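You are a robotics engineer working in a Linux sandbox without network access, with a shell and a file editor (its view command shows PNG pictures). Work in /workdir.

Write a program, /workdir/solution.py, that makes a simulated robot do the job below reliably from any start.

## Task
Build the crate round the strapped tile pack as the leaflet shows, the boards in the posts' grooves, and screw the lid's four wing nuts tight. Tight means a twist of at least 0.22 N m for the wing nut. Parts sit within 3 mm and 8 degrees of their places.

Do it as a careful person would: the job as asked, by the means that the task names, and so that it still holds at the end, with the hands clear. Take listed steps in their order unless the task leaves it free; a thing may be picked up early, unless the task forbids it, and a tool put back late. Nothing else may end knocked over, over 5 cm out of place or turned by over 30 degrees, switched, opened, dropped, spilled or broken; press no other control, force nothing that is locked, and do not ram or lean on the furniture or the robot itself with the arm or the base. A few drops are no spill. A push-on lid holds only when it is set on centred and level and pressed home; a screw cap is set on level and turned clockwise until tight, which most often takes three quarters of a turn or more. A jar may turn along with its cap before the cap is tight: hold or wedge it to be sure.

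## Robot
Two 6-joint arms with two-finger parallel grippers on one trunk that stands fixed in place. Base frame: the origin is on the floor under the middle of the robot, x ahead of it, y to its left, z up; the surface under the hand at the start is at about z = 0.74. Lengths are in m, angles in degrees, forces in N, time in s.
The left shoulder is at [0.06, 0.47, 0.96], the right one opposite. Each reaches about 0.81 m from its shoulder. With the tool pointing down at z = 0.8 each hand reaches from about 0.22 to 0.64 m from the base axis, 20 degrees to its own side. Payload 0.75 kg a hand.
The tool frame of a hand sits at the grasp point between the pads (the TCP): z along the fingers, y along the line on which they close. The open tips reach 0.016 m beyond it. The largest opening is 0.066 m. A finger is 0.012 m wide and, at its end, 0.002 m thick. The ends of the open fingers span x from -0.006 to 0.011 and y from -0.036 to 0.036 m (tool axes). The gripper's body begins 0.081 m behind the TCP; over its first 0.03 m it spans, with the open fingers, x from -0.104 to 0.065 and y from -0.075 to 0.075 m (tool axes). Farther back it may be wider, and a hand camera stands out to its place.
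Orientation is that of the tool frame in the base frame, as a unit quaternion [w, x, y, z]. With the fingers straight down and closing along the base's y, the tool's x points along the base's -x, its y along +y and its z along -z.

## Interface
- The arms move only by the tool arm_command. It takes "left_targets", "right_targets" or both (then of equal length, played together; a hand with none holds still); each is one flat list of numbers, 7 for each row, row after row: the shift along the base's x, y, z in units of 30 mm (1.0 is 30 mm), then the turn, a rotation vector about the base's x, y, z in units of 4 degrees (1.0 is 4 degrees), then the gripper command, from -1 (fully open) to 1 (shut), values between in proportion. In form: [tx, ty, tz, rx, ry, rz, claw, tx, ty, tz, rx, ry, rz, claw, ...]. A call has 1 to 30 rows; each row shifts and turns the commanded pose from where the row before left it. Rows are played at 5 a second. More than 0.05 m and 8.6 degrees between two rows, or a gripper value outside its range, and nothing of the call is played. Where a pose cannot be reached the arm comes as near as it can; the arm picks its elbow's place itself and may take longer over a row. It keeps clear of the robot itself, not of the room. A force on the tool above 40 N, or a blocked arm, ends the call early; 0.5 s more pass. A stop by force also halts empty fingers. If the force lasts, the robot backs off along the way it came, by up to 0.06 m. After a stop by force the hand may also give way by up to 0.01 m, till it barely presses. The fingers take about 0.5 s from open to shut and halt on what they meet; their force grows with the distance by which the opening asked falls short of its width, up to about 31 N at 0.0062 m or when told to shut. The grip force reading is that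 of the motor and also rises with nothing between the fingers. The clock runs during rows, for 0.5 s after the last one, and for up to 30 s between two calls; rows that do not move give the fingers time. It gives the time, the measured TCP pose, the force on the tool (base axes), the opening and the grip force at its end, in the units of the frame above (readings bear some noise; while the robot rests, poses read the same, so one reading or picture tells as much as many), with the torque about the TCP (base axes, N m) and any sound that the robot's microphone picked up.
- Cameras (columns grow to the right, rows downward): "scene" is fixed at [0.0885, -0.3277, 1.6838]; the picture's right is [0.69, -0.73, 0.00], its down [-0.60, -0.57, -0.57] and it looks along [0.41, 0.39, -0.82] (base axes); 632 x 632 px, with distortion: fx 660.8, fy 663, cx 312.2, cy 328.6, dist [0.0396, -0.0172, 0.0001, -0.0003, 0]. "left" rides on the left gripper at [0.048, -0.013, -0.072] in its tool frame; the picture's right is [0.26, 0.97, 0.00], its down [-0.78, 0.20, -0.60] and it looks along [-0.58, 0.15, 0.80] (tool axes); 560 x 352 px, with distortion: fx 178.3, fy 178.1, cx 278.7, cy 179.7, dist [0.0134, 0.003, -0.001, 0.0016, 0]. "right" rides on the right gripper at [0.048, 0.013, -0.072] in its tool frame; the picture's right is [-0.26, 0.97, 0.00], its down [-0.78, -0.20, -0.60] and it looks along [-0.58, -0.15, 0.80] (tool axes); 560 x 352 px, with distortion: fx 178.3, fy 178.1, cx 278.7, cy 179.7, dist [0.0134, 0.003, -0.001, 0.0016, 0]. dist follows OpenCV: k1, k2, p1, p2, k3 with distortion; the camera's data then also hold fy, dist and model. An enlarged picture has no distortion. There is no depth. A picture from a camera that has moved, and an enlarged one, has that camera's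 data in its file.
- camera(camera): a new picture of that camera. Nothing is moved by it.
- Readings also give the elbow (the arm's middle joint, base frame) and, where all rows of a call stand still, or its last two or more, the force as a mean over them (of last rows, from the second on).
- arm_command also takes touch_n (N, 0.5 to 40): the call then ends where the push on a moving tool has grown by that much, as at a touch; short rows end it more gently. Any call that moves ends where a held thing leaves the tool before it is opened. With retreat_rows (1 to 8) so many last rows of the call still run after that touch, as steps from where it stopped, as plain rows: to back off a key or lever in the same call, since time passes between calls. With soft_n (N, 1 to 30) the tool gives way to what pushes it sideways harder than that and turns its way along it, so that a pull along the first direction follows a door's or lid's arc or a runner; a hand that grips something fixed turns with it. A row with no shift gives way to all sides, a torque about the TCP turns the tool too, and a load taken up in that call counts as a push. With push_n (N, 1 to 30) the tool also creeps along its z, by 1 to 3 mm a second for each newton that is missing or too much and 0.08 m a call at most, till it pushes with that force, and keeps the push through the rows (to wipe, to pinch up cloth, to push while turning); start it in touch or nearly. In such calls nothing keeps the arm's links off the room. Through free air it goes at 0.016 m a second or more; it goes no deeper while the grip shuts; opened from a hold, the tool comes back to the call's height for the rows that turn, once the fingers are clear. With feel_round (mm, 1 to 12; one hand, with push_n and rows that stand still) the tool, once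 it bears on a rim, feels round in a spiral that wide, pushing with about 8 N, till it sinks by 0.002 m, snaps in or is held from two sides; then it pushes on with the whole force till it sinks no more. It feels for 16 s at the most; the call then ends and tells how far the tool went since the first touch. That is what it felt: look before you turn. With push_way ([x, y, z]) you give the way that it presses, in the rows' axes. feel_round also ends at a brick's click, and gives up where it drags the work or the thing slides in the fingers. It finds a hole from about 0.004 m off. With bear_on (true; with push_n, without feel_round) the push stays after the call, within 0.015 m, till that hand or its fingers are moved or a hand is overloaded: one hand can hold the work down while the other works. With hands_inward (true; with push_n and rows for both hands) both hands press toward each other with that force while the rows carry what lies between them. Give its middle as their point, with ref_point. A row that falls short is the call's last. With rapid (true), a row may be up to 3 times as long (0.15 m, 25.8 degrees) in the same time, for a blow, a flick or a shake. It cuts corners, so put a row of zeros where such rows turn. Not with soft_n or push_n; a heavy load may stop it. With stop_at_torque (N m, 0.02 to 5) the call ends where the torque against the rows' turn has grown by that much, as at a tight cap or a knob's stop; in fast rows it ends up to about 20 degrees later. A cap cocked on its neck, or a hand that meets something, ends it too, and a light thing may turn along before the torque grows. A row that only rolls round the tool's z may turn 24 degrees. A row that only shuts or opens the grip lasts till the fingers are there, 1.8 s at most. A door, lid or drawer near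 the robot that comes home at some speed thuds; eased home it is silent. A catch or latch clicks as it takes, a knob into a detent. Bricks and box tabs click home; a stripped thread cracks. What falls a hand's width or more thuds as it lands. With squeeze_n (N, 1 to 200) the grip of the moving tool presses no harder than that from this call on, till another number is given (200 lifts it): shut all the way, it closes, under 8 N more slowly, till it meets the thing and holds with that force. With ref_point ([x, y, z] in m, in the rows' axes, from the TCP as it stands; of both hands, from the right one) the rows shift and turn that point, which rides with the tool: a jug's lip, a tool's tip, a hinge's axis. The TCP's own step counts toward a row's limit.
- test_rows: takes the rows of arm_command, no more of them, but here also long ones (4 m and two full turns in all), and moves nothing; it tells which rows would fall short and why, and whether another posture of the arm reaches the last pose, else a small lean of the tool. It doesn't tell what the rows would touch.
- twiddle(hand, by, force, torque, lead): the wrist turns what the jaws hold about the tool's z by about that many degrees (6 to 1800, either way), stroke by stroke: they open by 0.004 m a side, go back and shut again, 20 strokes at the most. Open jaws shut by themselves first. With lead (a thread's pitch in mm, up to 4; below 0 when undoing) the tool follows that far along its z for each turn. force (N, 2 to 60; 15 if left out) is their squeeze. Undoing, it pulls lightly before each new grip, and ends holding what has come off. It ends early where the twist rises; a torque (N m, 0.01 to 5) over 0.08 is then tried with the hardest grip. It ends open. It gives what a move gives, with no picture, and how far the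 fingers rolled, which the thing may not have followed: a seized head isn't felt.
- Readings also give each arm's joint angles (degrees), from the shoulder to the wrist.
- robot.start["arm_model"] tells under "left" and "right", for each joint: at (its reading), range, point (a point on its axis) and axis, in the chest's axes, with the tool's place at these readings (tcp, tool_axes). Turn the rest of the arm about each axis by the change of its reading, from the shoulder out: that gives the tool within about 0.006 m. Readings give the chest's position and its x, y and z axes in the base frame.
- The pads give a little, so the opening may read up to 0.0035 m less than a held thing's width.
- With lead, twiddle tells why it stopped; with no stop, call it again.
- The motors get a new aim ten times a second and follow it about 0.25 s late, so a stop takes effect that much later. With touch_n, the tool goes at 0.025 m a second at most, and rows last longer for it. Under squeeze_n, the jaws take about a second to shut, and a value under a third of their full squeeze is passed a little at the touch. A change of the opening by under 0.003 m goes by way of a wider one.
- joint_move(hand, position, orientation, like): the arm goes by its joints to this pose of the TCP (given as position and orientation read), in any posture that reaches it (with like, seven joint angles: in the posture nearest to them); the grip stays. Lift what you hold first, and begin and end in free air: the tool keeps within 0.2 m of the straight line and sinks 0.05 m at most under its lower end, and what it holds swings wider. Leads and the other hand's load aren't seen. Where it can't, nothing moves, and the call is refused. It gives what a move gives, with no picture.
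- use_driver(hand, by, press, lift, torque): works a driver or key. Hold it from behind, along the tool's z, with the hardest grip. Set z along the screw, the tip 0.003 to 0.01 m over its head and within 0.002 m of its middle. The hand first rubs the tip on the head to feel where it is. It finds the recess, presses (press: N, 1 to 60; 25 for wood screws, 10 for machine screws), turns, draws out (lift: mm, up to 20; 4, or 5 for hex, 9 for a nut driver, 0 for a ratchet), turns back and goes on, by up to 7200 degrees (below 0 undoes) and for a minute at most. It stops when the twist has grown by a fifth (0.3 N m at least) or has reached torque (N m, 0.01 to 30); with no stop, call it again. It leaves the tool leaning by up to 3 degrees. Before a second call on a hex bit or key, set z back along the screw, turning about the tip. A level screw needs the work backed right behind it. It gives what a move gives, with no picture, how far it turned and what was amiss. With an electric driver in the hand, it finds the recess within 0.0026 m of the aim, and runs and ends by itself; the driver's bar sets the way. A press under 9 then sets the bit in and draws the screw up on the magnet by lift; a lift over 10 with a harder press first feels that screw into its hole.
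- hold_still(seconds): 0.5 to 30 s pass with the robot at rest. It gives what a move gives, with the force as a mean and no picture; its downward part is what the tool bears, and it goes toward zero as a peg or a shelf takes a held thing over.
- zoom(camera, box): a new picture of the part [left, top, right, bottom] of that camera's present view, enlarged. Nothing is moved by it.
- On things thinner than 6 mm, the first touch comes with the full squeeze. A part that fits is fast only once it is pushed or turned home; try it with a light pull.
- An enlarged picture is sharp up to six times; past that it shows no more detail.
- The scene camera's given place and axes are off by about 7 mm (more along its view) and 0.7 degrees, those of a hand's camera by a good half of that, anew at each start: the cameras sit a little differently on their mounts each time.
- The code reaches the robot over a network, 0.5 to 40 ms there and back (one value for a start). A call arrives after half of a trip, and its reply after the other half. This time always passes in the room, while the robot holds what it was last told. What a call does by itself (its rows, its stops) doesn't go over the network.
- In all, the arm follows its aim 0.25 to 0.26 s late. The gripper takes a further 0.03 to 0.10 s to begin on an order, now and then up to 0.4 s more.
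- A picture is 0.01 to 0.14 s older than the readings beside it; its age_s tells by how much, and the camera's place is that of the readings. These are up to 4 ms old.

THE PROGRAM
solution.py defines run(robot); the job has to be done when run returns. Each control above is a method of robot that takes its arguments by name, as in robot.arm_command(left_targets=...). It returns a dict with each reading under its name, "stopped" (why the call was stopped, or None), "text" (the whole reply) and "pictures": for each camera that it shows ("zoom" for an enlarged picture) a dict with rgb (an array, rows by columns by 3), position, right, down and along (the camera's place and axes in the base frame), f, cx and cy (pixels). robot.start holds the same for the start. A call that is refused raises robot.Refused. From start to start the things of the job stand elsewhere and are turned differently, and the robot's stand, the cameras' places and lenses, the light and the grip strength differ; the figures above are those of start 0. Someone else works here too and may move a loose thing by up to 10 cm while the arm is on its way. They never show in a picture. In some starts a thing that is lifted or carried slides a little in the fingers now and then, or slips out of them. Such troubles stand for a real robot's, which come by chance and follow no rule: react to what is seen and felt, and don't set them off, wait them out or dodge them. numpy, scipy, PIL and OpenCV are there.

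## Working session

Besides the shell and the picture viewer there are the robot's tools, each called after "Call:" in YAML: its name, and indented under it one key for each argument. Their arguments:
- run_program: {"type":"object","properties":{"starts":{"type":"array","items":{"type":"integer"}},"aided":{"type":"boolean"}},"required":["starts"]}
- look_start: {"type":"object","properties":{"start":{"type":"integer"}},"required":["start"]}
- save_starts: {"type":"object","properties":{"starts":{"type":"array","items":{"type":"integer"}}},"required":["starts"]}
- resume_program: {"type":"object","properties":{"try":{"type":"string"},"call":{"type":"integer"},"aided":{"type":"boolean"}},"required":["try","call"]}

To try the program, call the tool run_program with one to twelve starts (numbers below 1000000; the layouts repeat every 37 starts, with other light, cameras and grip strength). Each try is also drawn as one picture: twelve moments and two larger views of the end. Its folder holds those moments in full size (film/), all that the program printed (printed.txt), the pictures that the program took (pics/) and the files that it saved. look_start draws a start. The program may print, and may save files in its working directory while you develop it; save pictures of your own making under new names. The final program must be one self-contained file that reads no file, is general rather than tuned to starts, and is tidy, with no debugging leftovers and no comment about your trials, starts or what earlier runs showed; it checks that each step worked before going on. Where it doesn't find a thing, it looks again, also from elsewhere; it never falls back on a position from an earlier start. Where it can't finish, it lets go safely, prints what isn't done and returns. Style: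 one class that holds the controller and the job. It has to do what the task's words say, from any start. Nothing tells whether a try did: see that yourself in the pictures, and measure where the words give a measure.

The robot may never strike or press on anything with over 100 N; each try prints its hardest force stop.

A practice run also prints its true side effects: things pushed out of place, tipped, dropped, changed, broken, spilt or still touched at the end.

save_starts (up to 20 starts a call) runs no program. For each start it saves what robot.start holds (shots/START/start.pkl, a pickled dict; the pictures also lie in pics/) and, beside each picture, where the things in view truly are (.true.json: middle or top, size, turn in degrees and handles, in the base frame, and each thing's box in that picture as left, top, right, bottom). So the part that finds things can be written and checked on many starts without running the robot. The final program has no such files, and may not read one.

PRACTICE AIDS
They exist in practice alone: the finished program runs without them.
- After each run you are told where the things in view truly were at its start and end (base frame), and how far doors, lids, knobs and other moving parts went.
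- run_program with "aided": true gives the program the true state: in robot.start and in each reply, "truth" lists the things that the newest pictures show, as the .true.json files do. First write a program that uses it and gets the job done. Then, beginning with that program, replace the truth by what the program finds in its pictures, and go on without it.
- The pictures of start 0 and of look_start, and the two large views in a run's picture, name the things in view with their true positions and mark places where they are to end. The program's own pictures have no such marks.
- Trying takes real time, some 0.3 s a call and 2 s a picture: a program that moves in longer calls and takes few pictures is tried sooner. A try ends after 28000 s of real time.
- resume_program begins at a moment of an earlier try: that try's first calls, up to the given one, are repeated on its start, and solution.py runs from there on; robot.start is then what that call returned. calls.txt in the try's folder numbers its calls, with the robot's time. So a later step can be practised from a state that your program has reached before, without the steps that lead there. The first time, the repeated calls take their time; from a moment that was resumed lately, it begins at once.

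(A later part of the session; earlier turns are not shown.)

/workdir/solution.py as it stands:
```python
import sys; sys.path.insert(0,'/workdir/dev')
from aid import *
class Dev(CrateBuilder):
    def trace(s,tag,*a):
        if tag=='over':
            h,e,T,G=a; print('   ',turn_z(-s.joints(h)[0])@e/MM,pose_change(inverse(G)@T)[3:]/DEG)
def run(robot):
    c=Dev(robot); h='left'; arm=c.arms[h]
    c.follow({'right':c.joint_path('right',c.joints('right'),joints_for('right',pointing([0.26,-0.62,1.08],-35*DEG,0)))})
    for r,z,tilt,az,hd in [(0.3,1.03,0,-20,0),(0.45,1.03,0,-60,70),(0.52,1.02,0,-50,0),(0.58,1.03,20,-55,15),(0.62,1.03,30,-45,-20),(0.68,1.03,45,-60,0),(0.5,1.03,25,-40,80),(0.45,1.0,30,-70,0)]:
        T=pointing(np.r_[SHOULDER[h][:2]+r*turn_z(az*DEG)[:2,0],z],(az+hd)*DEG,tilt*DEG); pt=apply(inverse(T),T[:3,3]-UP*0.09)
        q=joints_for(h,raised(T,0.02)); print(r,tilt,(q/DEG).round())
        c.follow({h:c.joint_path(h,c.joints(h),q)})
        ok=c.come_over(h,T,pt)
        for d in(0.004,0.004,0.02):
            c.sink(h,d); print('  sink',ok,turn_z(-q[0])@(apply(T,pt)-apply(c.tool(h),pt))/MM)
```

```bash
cd /workdir; ls; cat src/a_geometry.py src/b_shapes.py
```

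```text
dev
pics
runs
shots
solution.py
src
start0
"""Builds the tile crate with two soft arms, guided by the hand cameras."""
import itertools
from types import SimpleNamespace as Record

import cv2
import numpy as np

MM = 0.001
DEG = np.pi / 180
UP = np.array([0.0, 0.0, 1.0])
TABLE = 0.74
HANDS = ("left", "right")
OTHER = {"left": "right", "right": "left"}

SHOULDER = {"left": np.array([0.06, 0.47, 0.96]), "right": np.array([0.06, -0.47, 0.96])}
JOINT_SIGNS = {"left": np.array([-1, 1, 1, -1, 1, -1]), "right": np.ones(6)}
UPPER_ARM, FOREARM, HAND_LENGTH, ARM_BEND = 0.30585, 0.3, 0.1997, np.arctan2(0.05955, 0.3)
JOINT_LOW = np.array([-150, -95, 33, -120, 15, -166]) * DEG
JOINT_HIGH = np.array([150, 66, 165, 120, 120, 166]) * DEG


# ---------------------------------------------------------------- poses and arm kinematics

def rotation(vector):
    return cv2.Rodrigues(np.asarray(vector, float))[0]


def rotation_vector(R):
    """Rotation vector of R, exact also for very small turns."""
    v = np.array([R[2, 1] - R[1, 2], R[0, 2] - R[2, 0], R[1, 0] - R[0, 1]]) / 2
    return v if np.linalg.norm(v) < 1e-3 and np.trace(R) > 0 else cv2.Rodrigues(R)[0].ravel()


def turn_y(a):
    c, s = np.cos(a), np.sin(a)
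    return np.array([[c, 0, s], [0, 1, 0], [-s, 0, c]])


def turn_z(a):
    c, s = np.cos(a), np.sin(a)
    return np.array([[c, -s, 0], [s, c, 0], [0, 0, 1]])


def pose(place=(0, 0, 0), R=None):
    T = np.eye(4)
    T[:3, 3] = place
    if R is not None:
        T[:3, :3] = R
    return T


def inverse(T):
    return pose(-T[:3, :3].T @ T[:3, 3], T[:3, :3].T)


def apply(T, points):
    return np.asarray(points) @ T[:3, :3].T + T[:3, 3]


def raised(T, height):
    return pose(UP * height) @ T


def on_table(x, y, yaw):
    return pose([x, y, TABLE], turn_z(yaw))


def yaw_of(T):
    return np.arctan2(T[1, 0], T[0, 0])


def wrapped(angle, period=2 * np.pi):
    return (angle + period / 2) % period - period / 2


def unit(v):
    return v / np.linalg.norm(v)


def small_pose(x):
    return pose(x[:3], rotation(x[3:]))


def pose_change(T):
    return np.r_[T[:3, 3], rotation_vector(T[:3, :3])]


def between(A, B, share):
    turn = rotation_vector(B[:3, :3] @ A[:3, :3].T)
    return pose(A[:3, 3] + (B[:3, 3] - A[:3, 3]) * share, rotation(turn * share) @ A[:3, :3])


def apart(A, B):
    """Distance and angle between two poses."""
    x = pose_change(inverse(A) @ B)
    return np.linalg.norm(x[:3]), np.linalg.norm(x[3:])


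def pointing(place, heading, tilt):
    """Tool pose whose fingers point down, leaning by tilt toward the heading."""
    return pose(place, turn_z(heading) @ turn_y(np.pi - tilt))


def arm_chain(hand, q):
    """Tool pose, elbow, wrist and the six joint axes at the joint angles q."""
    waist = turn_z(q[0])
    elbow = SHOULDER[hand] + (waist @ turn_y(q[1] + ARM_BEND))[:, 2] * UPPER_ARM
    forearm = waist @ turn_y(q[1] + q[2])
    wrist = elbow + forearm[:, 2] * FOREARM
    rolled = forearm @ turn_z(q[3])
    R = rolled @ turn_y(q[4]) @ turn_z(q[5])
    axes = np.array([UP, waist[:, 1], waist[:, 1], forearm[:, 2], rolled[:, 1], R[:, 2]])
    return pose(wrist + R[:, 2] * HAND_LENGTH, R), elbow, wrist, axes


def tool_at(hand, q):
    return arm_chain(hand, q)[0]


def tool_slopes(hand, q, point=(0, 0, 0)):
    """How a point of the tool shifts and the tool turns with each joint."""
    T, elbow, wrist, axes = arm_chain(hand, q)
    levers = apply(T, point) - np.array([SHOULDER[hand]] * 2 + [elbow] + [wrist] * 3)
    return np.vstack([np.cross(axes, levers).T, axes.T])


def within_reach(q):
    return bool(((q > JOINT_LOW) & (q < JOINT_HIGH)).all())


def sag_and_play(hand, q):
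    """How far each joint hangs behind its aim by weight, and how far friction lets it stop to either side of that."""
    T, elbow, wrist, _ = arm_chain(hand, q)
    at_elbow, at_wrist, at_tool = (np.array([elbow, wrist, T[:3, 3]]) - SHOULDER[hand]) @ turn_z(q[0])[:, 0]
    sag = [0, -2.5 * at_wrist - 0.6 * (at_tool - at_wrist), -1.3 * (at_wrist - at_elbow) - 0.5 * (at_tool - at_wrist), 0, 0, 0]
    return np.array(sag) * DEG, np.array([0.14, 0.6 + abs(at_wrist), 0.4, 0.14, 0.28, 0.13]) * DEG


def joints_for(hand, T):
    """Elbow-up joint angles for the tool pose T; the arm is stretched toward a pose that is too far."""
    wrist = T[:3, 3] - HAND_LENGTH * T[:3, 2] - SHOULDER[hand]
    d = np.clip(np.linalg.norm(wrist), 0.02, UPPER_ARM + FOREARM - 1e-6)
    lean = np.arctan2(np.hypot(wrist[0], wrist[1]), wrist[2])
    waist = np.arctan2(wrist[1], wrist[0])
    shoulder = lean - np.arccos((UPPER_ARM ** 2 + d * d - FOREARM ** 2) / (2 * UPPER_ARM * d)) - ARM_BEND
    pitch = lean + np.arccos((FOREARM ** 2 + d * d - UPPER_ARM ** 2) / (2 * FOREARM * d))
    M = (turn_z(waist) @ turn_y(pitch)).T @ T[:3, :3]
    return np.array([waist, shoulder, pitch - shoulder, np.arctan2(M[1, 2], M[0, 2]),
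                     np.arccos(np.clip(M[2, 2], -1, 1)), np.arctan2(M[2, 1], -M[2, 0])])


def reading_pose(reply, hand):
    w, *v = reply[hand + "_orientation"]
    return pose(reply[hand + "_position"], rotation(unit(np.array(v)) * 2 * np.arctan2(np.linalg.norm(v), w)))


def reading_joints(reply, hand):
    """Joint angles that agree best with both the angles and the tool pose of a reply."""
    q = np.delete(reply[hand + "_joint angles"], 2) * DEG * JOINT_SIGNS[hand]
    T, read = tool_at(hand, q), reading_pose(reply, hand)
    slopes = np.vstack([tool_slopes(hand, q) * np.repeat([10, 1], 3)[:, None], np.eye(6)])
    errors = np.r_[10 * (read - T)[:3, 3], rotation_vector(read[:3, :3] @ T[:3, :3].T), np.zeros(6)]
    return q + np.linalg.lstsq(slopes, errors, rcond=None)[0]


def picture_pose(picture):
    u, _, vt = np.linalg.svd(np.array([picture["right"], picture["down"], picture["along"]]).T)
    return pose(picture["position"], u @ vt)


# ---------------------------------------------------------------- shapes of the parts (given in mm)

def rectangle(x0, x1, y0, y1):
    return [(x0, y0), (x1, y0), (x1, y1), (x0, y1)]


def prism(corners, z0, z1):
    """Edges of an upright prism."""
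    sides = list(zip(corners, corners[1:] + corners[:1]))
    return ([(*a, z, *b, z) for a, b in sides for z in (z0, z1)] + [(*a, z0, *a, z1) for a in corners])


def circle(x, y, z, radius, count=16):
    """A level circle as short tangents."""
    angles = np.arange(count) * 2 * np.pi / count
    return [(x + radius * c + 0.1 * s, y + radius * s - 0.1 * c, z, x + radius * c - 0.1 * s, y + radius * s + 0.1 * c, z)
            for c, s in zip(np.cos(angles), np.sin(angles))]


def solid(x0, x1, y0, y1, z0, z1):
    return (min(x0, x1), min(y0, y1), min(z0, z1), max(x0, x1), max(y0, y1), max(z0, z1))


def make_shape(edges, solids, spacing, rods=()):
    """Points along the edges with their directions, the solid boxes, and upright cylinders (x, y, z0, z1, r)."""
    edges = np.array(edges, float) * MM
    span = edges[:, 3:] - edges[:, :3]
    length = np.linalg.norm(span, axis=1)
    counts = np.maximum(1, np.round(length / (spacing * MM))).astype(int)
    index = np.repeat(np.arange(len(edges)), counts)
    share = np.concatenate([(np.arange(n) + 0.5) / n for n in counts])
    solids = np.array(solids, float) * MM
    low, high = solids[:, :3].min(0), solids[:, 3:].max(0)
    return Record(points=edges[index, :3] + span[index] * share[:, None], tangents=(span / length[:, None])[index],
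                  solids=solids, rods=np.array(rods, float).reshape(-1, 5) * MM, spacing=spacing * MM,
                  low=low, high=high, centre=(low + high) / 2, radius=np.linalg.norm(high - low) / 2,
                  corners=np.array(list(itertools.product(*zip(low, high)))))


def base_shape():
    edges = (prism(rectangle(-100, 100, -80, 80), 16.5, 27.9) + prism(rectangle(-58.5, 58.5, -21, 21), 28, 43.8)
             + prism(rectangle(-50.7, 50.7, -13.1, 13.1), 28, 43.8))
    solids, rods = [solid(-100, 100, -80, 80, 16.5, 27.9)], []
    for a in (-1, 1):
        edges += prism(rectangle(a * 59.6, a * 92.3, -79.8, 79.8), 0, 16.5)
        solids += [solid(a * 59.6, a * 92.3, -79.8, 79.8, 0, 16.5), solid(-58.5, 58.5, a * 13.1, a * 21, 27, 43.8),
                   solid(a * 50.7, a * 58.5, -21, 21, 27, 43.8)]
        for b in (-1, 1):
            x, y = 75 * a, 55 * b
            bracket = [(-8, 15.7), (15.7, 15.7), (15.7, -8), (18.4, -8), (18.4, 18.4), (-8, 18.4)]
            edges += prism([(x + a * u, y + b * v) for u, v in bracket], 28, 35.5) + circle(x, y, 151, 3, 8)
            solids += [solid(x - 2.6, x + 2.6, y - 2.6, y + 2.6, 28, 150),
                       solid(x - 8 * a, x + 18.4 * a, y + 15.7 * b, y + 18.4 * b, 27, 35.5),
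                       solid(x + 15.7 * a, x + 18.4 * a, y - 8 * b, y + 18.4 * b, 27, 35.5)]
            rods.append((x, y, 28, 149, 3.7))
    return make_shape(edges, solids, 3, rods)


SHAPES = {"base": base_shape()}
```

```bash
cd /workdir; cat src/c_vision.py src/d_control.py; cat src/build.sh
```

```text
# ---------------------------------------------------------------- fitting shapes to pictures

def make_view(picture, camera):
    """An undistorted picture with its colour gradients and the camera's pose."""
    lab = cv2.cvtColor(picture["rgb"].astype(np.float32) / 255, cv2.COLOR_RGB2Lab)
    smooth = cv2.GaussianBlur(lab, (0, 0), 0.6)
    return Record(rgb=picture["rgb"], lab=lab, camera=camera, focal=picture["f"], screens=[],
                  gx=cv2.Sobel(smooth, -1, 1, 0, scale=1 / 8), gy=cv2.Sobel(smooth, -1, 0, 1, scale=1 / 8),
                  middle=np.array([picture["cx"], picture["cy"]]), size=np.array(lab.shape[1::-1]))


def pixels(view, points):
    """Pixels of points that are given in the camera's axes."""
    return view.middle + view.focal * points[..., :2] / np.maximum(points[..., 2:], 1e-3)


def blocked(points, eye, solids, shrink):
    """Which sight lines from the eye to the points pass through one of the boxes."""
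    ray = points - eye
    ray[np.abs(ray) < 1e-9] = 1e-9
    t0 = (solids[None, :, :3] + shrink - eye) / ray[:, None]
    t1 = (solids[None, :, 3:] - shrink - eye) / ray[:, None]
    near, far = np.minimum(t0, t1).max(2), np.maximum(t0, t1).min(2)
    return ((near < far) & (near < 1) & (far > 0)).any(1)


def outline(shape, eye):
    """Edge points and directions of a shape, with the flanks of its cylinders as seen from the eye."""
    points, tangents = [shape.points], [shape.tangents]
    for x, y, z0, z1, radius in shape.rods:
        way = eye[:2] - [x, y]
        flank = np.arccos(min(radius / np.hypot(*way), 1))
        heights = np.arange(z0 + shape.spacing / 2, z1, shape.spacing)
        for a in np.arctan2(way[1], way[0]) + np.array([-flank, flank]):
            points.append(np.c_[np.tile([x + radius * np.cos(a), y + radius * np.sin(a)], (len(heights), 1)), heights])
            tangents.append(np.tile(UP, (len(heights), 1)))
    return np.vstack(points), np.vstack(tangents)


def seen_edges(view, shape, T, others=()):
    """The edge points of a shape at T that the view shows: their places, pixels and normals in the picture."""
    M = inverse(view.camera) @ T
    eye = inverse(M)[:3, 3]
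    points, tangents = outline(shape, eye)
    local = apply(M, points)
    uv = pixels(view, local)
    along = pixels(view, local + tangents @ M[:3, :3].T * 1e-4) - uv
    length = np.linalg.norm(along, axis=1) + 1e-12
    keep = (local[:, 2] > 0.01) & (uv > 2).all(1) & (uv < view.size - 3).all(1)
    keep &= length * local[:, 2] > 0.15e-4 * view.focal
    keep[keep] = ~blocked(points[keep], eye, shape.solids, 0.15 * MM)
    for other in itertools.chain(view.screens, others):
        N = inverse(other.T) @ T
        start, end = apply(N, eye), apply(N, shape.centre)
        share = np.clip((other.shape.centre - start) @ (end - start) / ((end - start) @ (end - start)), 0, 1)
        if np.linalg.norm(start + share * (end - start) - other.shape.centre) < other.shape.radius + shape.radius:
            keep[keep] = ~blocked(apply(N, points[keep]), start, other.shape.solids, 0.15 * MM)
    normals = np.c_[-along[:, 1], along[:, 0]] / length[:, None]
    return Record(points=points[keep], local=local[keep], uv=uv[keep], normals=normals[keep], R=M[:3, :3])


def edge_peaks(view, seen, reach):
    """Offsets and strengths of the picture's edges along the normals of the seen points."""
    steps = np.arange(-reach - 1, reach + 2)
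    grid = (seen.uv[:, None] + seen.normals[:, None] * steps[None, :, None]).astype(np.float32)
    gx, gy = (cv2.remap(g, grid, None, cv2.INTER_LINEAR) for g in (view.gx, view.gy))
    nx, ny = seen.normals[:, 0, None, None], seen.normals[:, 1, None, None]
    across, along = np.linalg.norm(gx * nx + gy * ny, axis=2), np.linalg.norm(gy * nx - gx * ny, axis=2)
    before, here, after = across[:, :-2], across[:, 1:-1], across[:, 2:]
    peak = (here >= before) & (here > after)
    offsets = steps[1:-1] + np.where(peak, 0.5 * (before - after) / np.minimum(before - 2 * here + after, -1e-6), 0)
    strength = np.maximum(here - 1.5 * along[:, 1:-1], 0) * peak
    return offsets, strength ** 2 / (strength ** 2 + 4)


def fit_shape(views, shape, T, spread, reaches=(8, 4, 2, 2), others=(), prior=None):
    """Moves a shape from T until its edges lie on those of the views.

    spread is how far it may lie from the prior pose: three shifts and three turns about its middle, in its own axes.
    The result has the pose, the share of the edge points that were found, their count and the information matrix.
    """
    middle = pose(shape.centre)
    prior = T if prior is None else prior
    stiffness = 1 / np.asarray(spread, float) ** 2
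    for reach in reaches:
        slopes, offsets, strengths = [], [], []
        for view in views:
            seen = seen_edges(view, shape, T, others)
            if len(seen.points):
                n, local = seen.normals, seen.local
                a = np.c_[n, -(n * local[:, :2]).sum(1) / local[:, 2]] * view.focal / local[:, 2:] @ seen.R
                slopes.append(np.c_[a, np.cross(seen.points - shape.centre, a)])
                offset, strength = edge_peaks(view, seen, reach)
                offsets.append(offset)
                strengths.append(strength)
        if not slopes:
            return Record(T=T, score=0.0, count=0, information=np.zeros((6, 6)))
        J, offset, strength = np.vstack(slopes), np.vstack(offsets), np.vstack(strengths)
        x, home = np.zeros(6), pose_change(inverse(T @ middle) @ prior @ middle)
        for sigma in np.geomspace(reach * 0.6, max(0.5, reach * 0.15), 6):
            weight = strength * np.exp(-(offset - (J @ x)[:, None]) ** 2 / (2 * sigma ** 2))
            total = weight.sum(1)
            trust = total / (total + 0.3) / (4 * sigma ** 2)
            information = J.T @ (J * trust[:, None])
            pull = J.T @ (trust * (weight * offset).sum(1) / (total + 1e-9))
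            x = np.linalg.solve(information + np.diag(stiffness), pull + stiffness * home)
        T = T @ middle @ small_pose(x) @ inverse(middle)
    found = (strength * np.exp(-(offset - (J @ x)[:, None]) ** 2 / (2 * 0.8 ** 2))).max(1)
    return Record(T=T, score=found.mean(), count=len(found), information=information)


def edge_layers(gx, gy, blur):
    """For eight directions, how much more edge there is near each pixel than round about."""
    layers = []
    for k in range(8):
        c, s = np.float32(np.cos(k * np.pi / 8)), np.float32(np.sin(k * np.pi / 8))
        g = np.maximum(np.linalg.norm(gx * c + gy * s, axis=2) - 1.5 * np.linalg.norm(gy * c - gx * s, axis=2), 0)
        edge = cv2.GaussianBlur(cv2.dilate(g * g / (g * g + 9), np.ones((3, 3))), (0, 0), blur)
        layers.append(edge - 0.7 * cv2.blur(edge, (31, 31)))
    return np.array(layers)


def layer_of(normals):
    return np.round(np.arctan2(normals[:, 1], normals[:, 0]) / (np.pi / 8)).astype(int) % 8


def slid_poses(view, shape, T, radius, others=(), count=3):
    """The poses, turned about the camera by up to radius pixels, at which the shape lies best on the picture."""
    seen = seen_edges(view, shape, T, others)
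    if not len(seen.points):
        return []
    layers = np.pad(edge_layers(view.gx, view.gy, 2.0), ((0, 0), (radius, radius), (radius, radius)))
    votes = np.zeros((2 * radius + 1,) * 2, np.float32)
    for (u, v), k in zip(np.round(seen.uv).astype(int), layer_of(seen.normals)):
        votes += layers[k, v:v + 2 * radius + 1, u:u + 2 * radius + 1]
    rows, columns = np.nonzero(votes == cv2.dilate(votes, np.ones((9, 9))))
    start, poses = seen.uv.mean(0) - view.middle, []
    for i in np.argsort(-votes[rows, columns])[:count]:
        end = start + [columns[i] - radius, rows[i] - radius]
        turn = np.cross(unit(np.r_[start, view.focal]), unit(np.r_[end, view.focal]))
        poses.append(view.camera @ pose(R=rotation(turn)) @ inverse(view.camera) @ T)
    return poses


# ---------------------------------------------------------------- the controller and the job

class CrateBuilder:
    """Controls the two arms and builds the crate. Poses are true ones in the base frame, unless named as read."""

    def __init__(self, robot):
        self.robot = robot
        self.arms = {}
        for hand in HANDS:
            read = reading_pose(robot.start, hand)
            stated = inverse(read) @ picture_pose(robot.start["pictures"][hand])
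            self.arms[hand] = Record(aim=read, claw=-1.0, offsets=np.zeros(6), stated_mount=stated, mount=stated,
                                     trim=np.zeros(6), held=None)
        self.sightings = []
        self.note(robot.start)

    # ------------------------------------------------------------ readings and motion

    def note(self, reply):
        """Takes in the readings of a reply."""
        for hand, arm in self.arms.items():
            arm.read = reading_joints(reply, hand)
            arm.gap = reply[hand + "_finger_gap"]
        return reply

    def joints(self, hand):
        return self.arms[hand].read + self.arms[hand].offsets

    def tool(self, hand):
        return tool_at(hand, self.joints(hand))

    def send(self, aims, **options):
        """Plays lists of aims, in read poses, and returns why the robot stopped, if it did."""
        count = max(map(len, aims.values()))
        last, steps = {hand: self.arms[hand].aim for hand in aims}, []
        for k in range(count):
            goals = {hand: poses[min(k, len(poses) - 1)] for hand, poses in aims.items()}
            distance, angle = np.max([apart(last[hand], goals[hand]) for hand in aims], axis=0)
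            parts = int(max(distance / 0.049, angle / (8.4 * DEG))) + 1
            steps += [{hand: between(last[hand], goals[hand], (i + 1) / parts) for hand in aims} for i in range(parts)]
            last = goals
        for first in range(0, len(steps), 30):
            targets = {hand + "_targets": [] for hand in aims}
            for step in steps[first:first + 30]:
                for hand, T in step.items():
                    arm = self.arms[hand]
                    row = np.r_[(T - arm.aim)[:3, 3] / 0.03, rotation_vector(T[:3, :3] @ arm.aim[:3, :3].T) / (4 * DEG), arm.claw]
                    targets[hand + "_targets"] += row.tolist()
                    arm.aim = T
            reply = self.note(self.robot.arm_command(**targets, **options))
            if reply["stopped"]:
                return reply["stopped"]
        return None

    def aim_for(self, hand, q, ways):
        """The aim that brings the joints to q when each comes there the given way."""
        arm, (sag, play) = self.arms[hand], sag_and_play(hand, q)
        return tool_at(hand, q - arm.offsets + arm.trim + sag + ways * play)

    def follow(self, paths, rests=0, learn=0.5, **options):
        """Moves one or both arms along paths of joint angles, with the aim led ahead against friction."""
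        aims = {}
        for hand, path in paths.items():
            path = np.vstack([self.joints(hand), path])
            steps = np.diff(path, axis=0)
            ways = np.sign(np.vstack([steps[:1], steps])) * (np.abs(steps).sum(0) > 0.05 * DEG)
            aims[hand] = [self.aim_for(hand, q, way) for q, way in zip(path, ways)]
            aims[hand] += aims[hand][-1:] * rests
        stopped = self.send(aims, **options)
        for hand, path in paths.items():
            if not stopped:
                self.arms[hand].trim += learn * np.clip(path[-1] - self.joints(hand), -2 * DEG, 2 * DEG)
        return stopped

    def straight_path(self, hand, goal, step=0.03, start=None):
        start = self.tool(hand) if start is None else start
        distance, angle = apart(start, goal)
        count = int(np.ceil(max(distance / step, angle / (6.5 * DEG), 1e-3)))
        return [joints_for(hand, between(start, goal, (k + 1) / count)) for k in range(count)]

    def joint_path(self, hand, start, goal):
        poses = [tool_at(hand, start + (goal - start) * share) for share in np.linspace(0, 1, 13)]
        longest = np.max([apart(a, b) for a, b in zip(poses, poses[1:])], axis=0) * 12
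        count = int(np.ceil(max(longest[0] / 0.04, longest[1] / (7.2 * DEG), 1e-3)))
        return [start + (goal - start) * (k + 1) / count for k in range(count)]

    def sink(self, hand, depth, step=0.004, **options):
        """Lowers the aim by shifts alone, which keeps the joints' friction as it is."""
        count = int(np.ceil(depth / step))
        aim = self.arms[hand].aim
        return self.send({hand: [raised(aim, -depth * (k + 1) / count) for k in range(count)]}, **options)

    def come_over(self, hand, goal, point=(0, 0, 0), tolerance=0.6 * MM, tries=9):
        """Comes down on the goal in free air, the same way each time, until the tool's point is on its plumb line."""
        arm, target = self.arms[hand], apply(goal, point)
        top = raised(goal, 0.014)
        self.follow({hand: self.straight_path(hand, top) + self.straight_path(hand, raised(goal, 0.006), 0.004, top)})
        side = turn_z(self.joints(hand)[0])[:, 1]
        aim = arm.aim
        for _ in range(tries):
            self.send({hand: [pose((side * out + UP * up) * MM) @ aim for out, up in ((5, 11), (-1, 8), (-1, 4), (0, 0))]})
            now = self.tool(hand)
            error, turn = target - apply(now, point), rotation_vector(goal[:3, :3] @ now[:3, :3].T)
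            self.trace("over", hand, error, now, goal)
            level = np.linalg.norm(turn) < 0.2 * DEG + 14 * tolerance
            if level and np.hypot(*error[:2]) < tolerance and abs(error[2]) < 3 * MM:
                return True
            turned = pose(aim[:3, 3], rotation(turn * (not level) * 0.8) @ aim[:3, :3])
            aim = pose(error * [0.9, 0.9, 0.7] + apply(aim, point) - apply(turned, point)) @ turned
        return False

    def set_gap(self, hand, gap, **options):
        arm = self.arms[hand]
        arm.claw = float(np.clip(1 - 2 * gap / 0.066, -1, 1))
        return self.send({hand: [arm.aim]}, **options)

    def resume_aim(self, hand, T=None):
        """Sets the robot's aim outright, so that it is known again."""
        arm = self.arms[hand]
        q = self.joints(hand) if T is None else joints_for(hand, T)
        arm.aim = self.aim_for(hand, q, 0)
        turn = rotation_vector(arm.aim[:3, :3])
        angle = np.linalg.norm(turn)
        self.note(self.robot.joint_move(hand=hand, position=arm.aim[:3, 3].tolist(),
                                        orientation=[float(np.cos(angle / 2)), *(turn / angle * np.sin(angle / 2)).tolist()]))

    # ------------------------------------------------------------ cameras and calibration

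    def camera(self, hand):
        return self.tool(hand) @ self.arms[hand].mount

    def snap(self, hand, points, margin=0.01):
        """An enlarged picture from a hand's camera that covers the points."""
        arm, lens = self.arms[hand], self.robot.start["pictures"][hand]
        size = np.array(lens["rgb"].shape[1::-1])
        local = apply(inverse(self.camera(hand)), points)
        depth = np.maximum(local[:, 2:], 0.02)
        low = ((local[:, :2] - margin) / depth).min(0) * lens["f"] + [lens["cx"], lens["cy"]]
        high = ((local[:, :2] + margin) / depth).max(0) * lens["f"] + [lens["cx"], lens["cy"]]
        low, high = np.clip(low, 0, size), np.clip(high, 0, size)
        half = size * np.clip(((high - low) / size).max(), 1 / 6, 1) / 2
        middle = np.clip((low + high) / 2, half, size - half)
        box = [int(v) for v in np.round(np.r_[middle - half, middle + half])]
        picture = self.robot.zoom(camera=hand, box=box)["pictures"]["zoom"]
        view = make_view(picture, self.camera(hand))
        view.hand, view.read = hand, arm.read
        return view

    def viewpoint(self, hand, eye, target, roll=0.0, off_axis=22 * DEG):
        """Tool pose that has the camera at the eye and the target in the part of its picture above the fingers."""
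        way = unit(np.asarray(target, float) - eye)
        outward = np.asarray(eye)[:2] - SHOULDER[hand][:2]
        level = turn_z(np.arctan2(outward[1], outward[0]) + np.pi / 2)[:, 0]
        side = unit(level - way * (level @ way))
        R = np.array([np.cross(side, way), side, way]).T @ turn_z(roll) @ turn_y(off_axis)
        return pose(eye - R @ self.arms[hand].mount[:3, 3], R)

    def calibrate(self, base):
        """Fits each arm's joint offsets and camera mount, and the base's place, to the sightings of the base."""
        middle = pose(SHAPES["base"].centre)
        spread = np.r_[np.tile([3 * DEG] * 6 + [4 * MM, 4 * MM, 8 * MM] + [0.45 * DEG] * 3, 2), 0.02, 0.02, 0.1]

        def misfit(x):
            T = base @ pose([*x[24:26], 0], turn_z(x[26])) @ middle
            errors = []
            for sighting in self.sightings:
                own = x[12 * HANDS.index(sighting.hand):]
                mount = self.arms[sighting.hand].stated_mount @ small_pose(own[6:12])
                seen = tool_at(sighting.hand, sighting.read + own[:6]) @ mount @ sighting.M @ middle
                errors.append(sighting.weight @ pose_change(inverse(seen) @ T))
            return np.array(errors)

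        x = np.zeros(27)
        for round_ in range(6):
            errors = misfit(x)
            trust = 1 / np.sqrt(1 + (errors ** 2).sum(1, keepdims=True) / 30) if round_ > 1 else 1
            J = np.array([((misfit(x + step) - errors) * trust).ravel() for step in np.eye(27) * 1e-6]).T / 1e-6
            x -= np.linalg.solve(J.T @ J + np.diag(spread ** -2), J.T @ (errors * trust).ravel() + x / spread ** 2)
        for arm, own in zip(self.arms.values(), (x[:12], x[12:24])):
            arm.offsets, arm.mount = own[:6], arm.stated_mount @ small_pose(own[6:])
        self.misfit = np.linalg.norm(misfit(x), axis=1)
        return base @ pose([*x[24:26], 0], turn_z(x[26]))

    def sight_base(self, hand, base, margin):
        """Finds the base in a picture of the hand's camera and keeps the sighting for the calibration."""
        shape = SHAPES["base"]
        view = self.snap(hand, apply(base, shape.corners), margin)
        distance = np.linalg.norm(view.camera[:3, 3] - base[:3, 3])
        fits = [fit_shape([view], shape, T, [0.02] * 3 + [0.1] * 3, (12, 6, 3, 2, 2))
                for T in slid_poses(view, shape, base, int(view.focal * 1.5 * margin / distance) + 5)]
        best = max(fits, key=lambda fit: fit.score, default=None)
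        self.trace("sight", view, shape, best)
        if best is None or best.score < 0.45 or best.count < 200:
            return False
        doubt = np.linalg.inv(best.information + np.eye(6)) * 4 + np.diag([0.2 * MM] * 3 + [0.04 * DEG] * 3) ** 2
        self.sightings.append(Record(hand=hand, read=view.read, M=inverse(view.camera) @ best.T,
                                     weight=np.linalg.cholesky(np.linalg.inv(doubt)).T))
        return True

    def trace(self, *what):
        pass
cd /workdir/src; cat [a-z]_*.py > ../dev/crate.py
```

```bash
cd /workdir; cat dev/aid.py; cat runs/008_start32/solution.py; cat dev/lay.py; ls runs dev
```

```text
import pickle,time,numpy as np,cv2
from crate import *
from PIL import Image
np.set_printoptions(precision=2,suppress=True,linewidth=200)
def tpose(t): return pose([*t['centre'][:2],t['foot_top_z'][0]],turn_z(t['yaw']*DEG))
def draw(view,shape,T,img=None,col=(0,255,0),others=(),scale=1):
    im=cv2.resize(view.rgb,None,fx=scale,fy=scale,interpolation=cv2.INTER_CUBIC) if img is None else img
    for u in seen_edges(view,shape,T,others).uv: cv2.circle(im,tuple(np.round((u+.5)*scale-.5).astype(int).tolist()),0 if scale<2 else 1,col,-1)
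    return im
def save(name,ims,n):
    h=max(i.shape[0] for i in ims); w=max(i.shape[1] for i in ims)
    o=np.zeros((h*((len(ims)+n-1)//n),w*n,3),np.uint8)
    for k,i in enumerate(ims): o[h*(k//n):h*(k//n)+i.shape[0],w*(k%n):w*(k%n)+i.shape[1]]=i
    Image.fromarray(o).save(name)
def label(im,t):
    cv2.putText(im,t,(4,16),0,0.5,(0,0,0),3); cv2.putText(im,t,(4,16),0,0.5,(255,255,0),1); return im
def slim(v): return Record(**{k:x for k,x in vars(v).items() if k not in('lab','gx','gy')})
def fat(s):
    v=make_view(dict(rgb=s.rgb,f=s.focal,cx=s.middle[0],cy=s.middle[1]),s.camera); vars(v).update(vars(s)); return v
import sys; sys.path.insert(0,'/workdir/dev')
from aid import *
PLAN=[(0,0.36,1.17,0),(-22,0.30,1.22,35),(-20,0.45,1.10,75),(0,0.24,1.08,30),(22,0.32,1.2,-20),(18,0.44,1.09,-70),(0,0.47,1.2,-45),(0,0.46,1.08,5)]
class Dev(CrateBuilder):
    ims=[]
    def trace(s,tag,view,shape,best):
        s.ims.append(label(draw(view,shape,best.T),'%.2f %d'%(best.score,best.count)))
def run(robot):
    c=Dev(robot); truth=robot.start['truth']; base=tpose([t for t in truth if t['name']=='crate base'][0]); true0=base
    park={'left':pointing([0.26,0.62,1.08],35*DEG,0),'right':pointing([0.26,-0.62,1.08],-35*DEG,0)}
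    c.follow({h:c.joint_path(h,c.joints(h),joints_for(h,park[h])) for h in HANDS})
    for h in HANDS: c.resume_aim(h)
    data=[];chk=[]
    for h in HANDS:
        sg=1 if h=='left' else -1
        d=base[:3,3]-SHOULDER[h]; az=np.arctan2(d[1],d[0])
        for k,(a,r,z,roll) in enumerate(PLAN):
            eye=np.r_[SHOULDER[h][:2]+r*turn_z(az+sg*a*DEG)[:2,0],z]
            T=c.viewpoint(h,eye,base[:3,3]+UP*0.05,sg*roll*DEG); q=joints_for(h,T)
            st=c.follow({h:c.joint_path(h,c.joints(h),q)},rests=1)
            r0=c.arms[h].read.copy()
            rr=robot.hold_still(seconds=0.5); c.note(rr); r1=c.arms[h].read.copy()
            ok=c.sight_base(h,base,0.05 if k<2 else 0.02); r2=c.arms[h].read.copy()
            chk.append((h,r0,r1,r2))
            print(h,k,st,ok,'z%.3f'%T[2,3],q/DEG,(tool_at(h,r1)-tool_at(h,r0))[:3,3]/MM,(inverse(tool_at(h,r1))@tool_at(h,r2))[:3,3]/MM)
            base=c.calibrate(base)
            for s in (1,-1):
                q0=c.joints(h); c.follow({h:[q0+s*DEG*0.7*i for i in (1,2,3)]},rests=1)
                data.append((h,s,c.joints(h),joints_for(h,c.arms[h].aim)-c.arms[h].read))
        print(c.arms[h].offsets/DEG,pose_change(inverse(c.arms[h].stated_mount)@c.arms[h].mount)/([MM]*3+[DEG]*3))
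        c.follow({h:c.joint_path(h,c.joints(h),joints_for(h,park[h]))})
    print(c.misfit,(base-true0)[:3,3]/MM)
    save('cal.png',c.ims,4)
    for h in HANDS:
        sg=1 if h=='left' else -1
        for r,z,tilt,roll in [(0.25,1.0,0,0),(0.4,0.95,0,90),(0.52,0.95,0,0),(0.62,0.95,30,0),(0.7,0.95,45,0)]:
            if h=='right': break
            T=pointing(np.r_[SHOULDER[h][:2]+r*turn_z(-sg*50*DEG)[:2,0],z+0.02],-sg*(50-roll)*DEG,tilt*DEG)
            c.follow({h:c.joint_path(h,c.joints(h),joints_for(h,T))})
            for s in (1,-1):
                q0=c.joints(h); c.follow({h:[q0+s*DEG*0.7*i for i in (1,2,3)]},rests=1)
                data.append((h,s,c.joints(h),joints_for(h,c.arms[h].aim)-c.arms[h].read))
            for i in range(4):
                c.follow({h:[joints_for(h,T)]},rests=1); print('settle',r,(c.tool(h)-T)[:3,3]/MM,(c.joints(h)-joints_for(h,T))/DEG); c.learn_lead(h,joints_for(h,T))
    c.follow({'left':c.joint_path('left',c.joints('left'),joints_for('left',park['left']))})
    pickle.dump((data,chk,c.sightings,c.arms,base),open('data.pkl','wb'))
import json,glob,numpy as np,cv2,pickle
from kin import *
def layout(s):
    th=[]
    for f in sorted(glob.glob(f'/workdir/shots/{s}/pics/*.true.json')):
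        for t in json.load(open(f))['things']:
            if not any(u['name']==t['name'] and np.hypot(*(np.array(u['centre'])-t['centre'])[:2])<0.004 for u in th): th.append(t)
    return th
if __name__=='__main__':
    from vis import save
    ims=[]
    S=380
    for s in range(37):
        im=np.full((300,500,3),255,np.uint8)
        P=lambda p:(int(260-p[1]*S+20),int(330-p[0]*S))
        for h in SH:
            cv2.circle(im,P(SH[h]),int(0.575*S),(180,180,255),1); cv2.circle(im,P(SH[h]),int(0.53*S),(220,220,255),1)
        for t in layout(s):
            c=np.array(t['centre']); R=rz(D(t['yaw'])); a,b=t['size'][:2]
            pts=np.array([P(c+R@[i*a/2,j*b/2,0]) for i,j in[(1,1),(1,-1),(-1,-1),(-1,1)]])
            col={'crate base':(200,120,0),'strapped tile pack':(0,150,0),'grooved post':(150,0,0),'crate lid':(200,0,200)}.get(t['name'],(0,0,0))
            cv2.polylines(im,[pts],True,col,1)
            if t['name']=='crate base':
                for i in(-1,1):
                    for j in(-1,1): cv2.circle(im,P(c+R@[i*.075,j*.055,0]),2,col,-1)
        cv2.putText(im,str(s),(5,20),0,0.7,(0,0,0),2); cv2.rectangle(im,(0,0),(499,299),(0,0,0))
        ims.append(im)
    save('lay0.png',ims[:20],4); save('lay1.png',ims[20:],4)
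dev:
__pycache__
a.png
aid.py
b.png
crate.py
fits.pkl
geo.pkl
kin.py
lay.py
lay0.png
lay1.png
mont.py
mont0.png
mont18.png
mont27.png
mont9.png
t1.py
t2.py
t3.py
t4.py
t5.py
vis.py

runs:
003_start7
004_start7
005_start13
005_start8
006_start13
006_start16
006_start29
006_start8
007_start8
008_start12
008_start32
009_start32
010_start12
011_start12
012_start12
```

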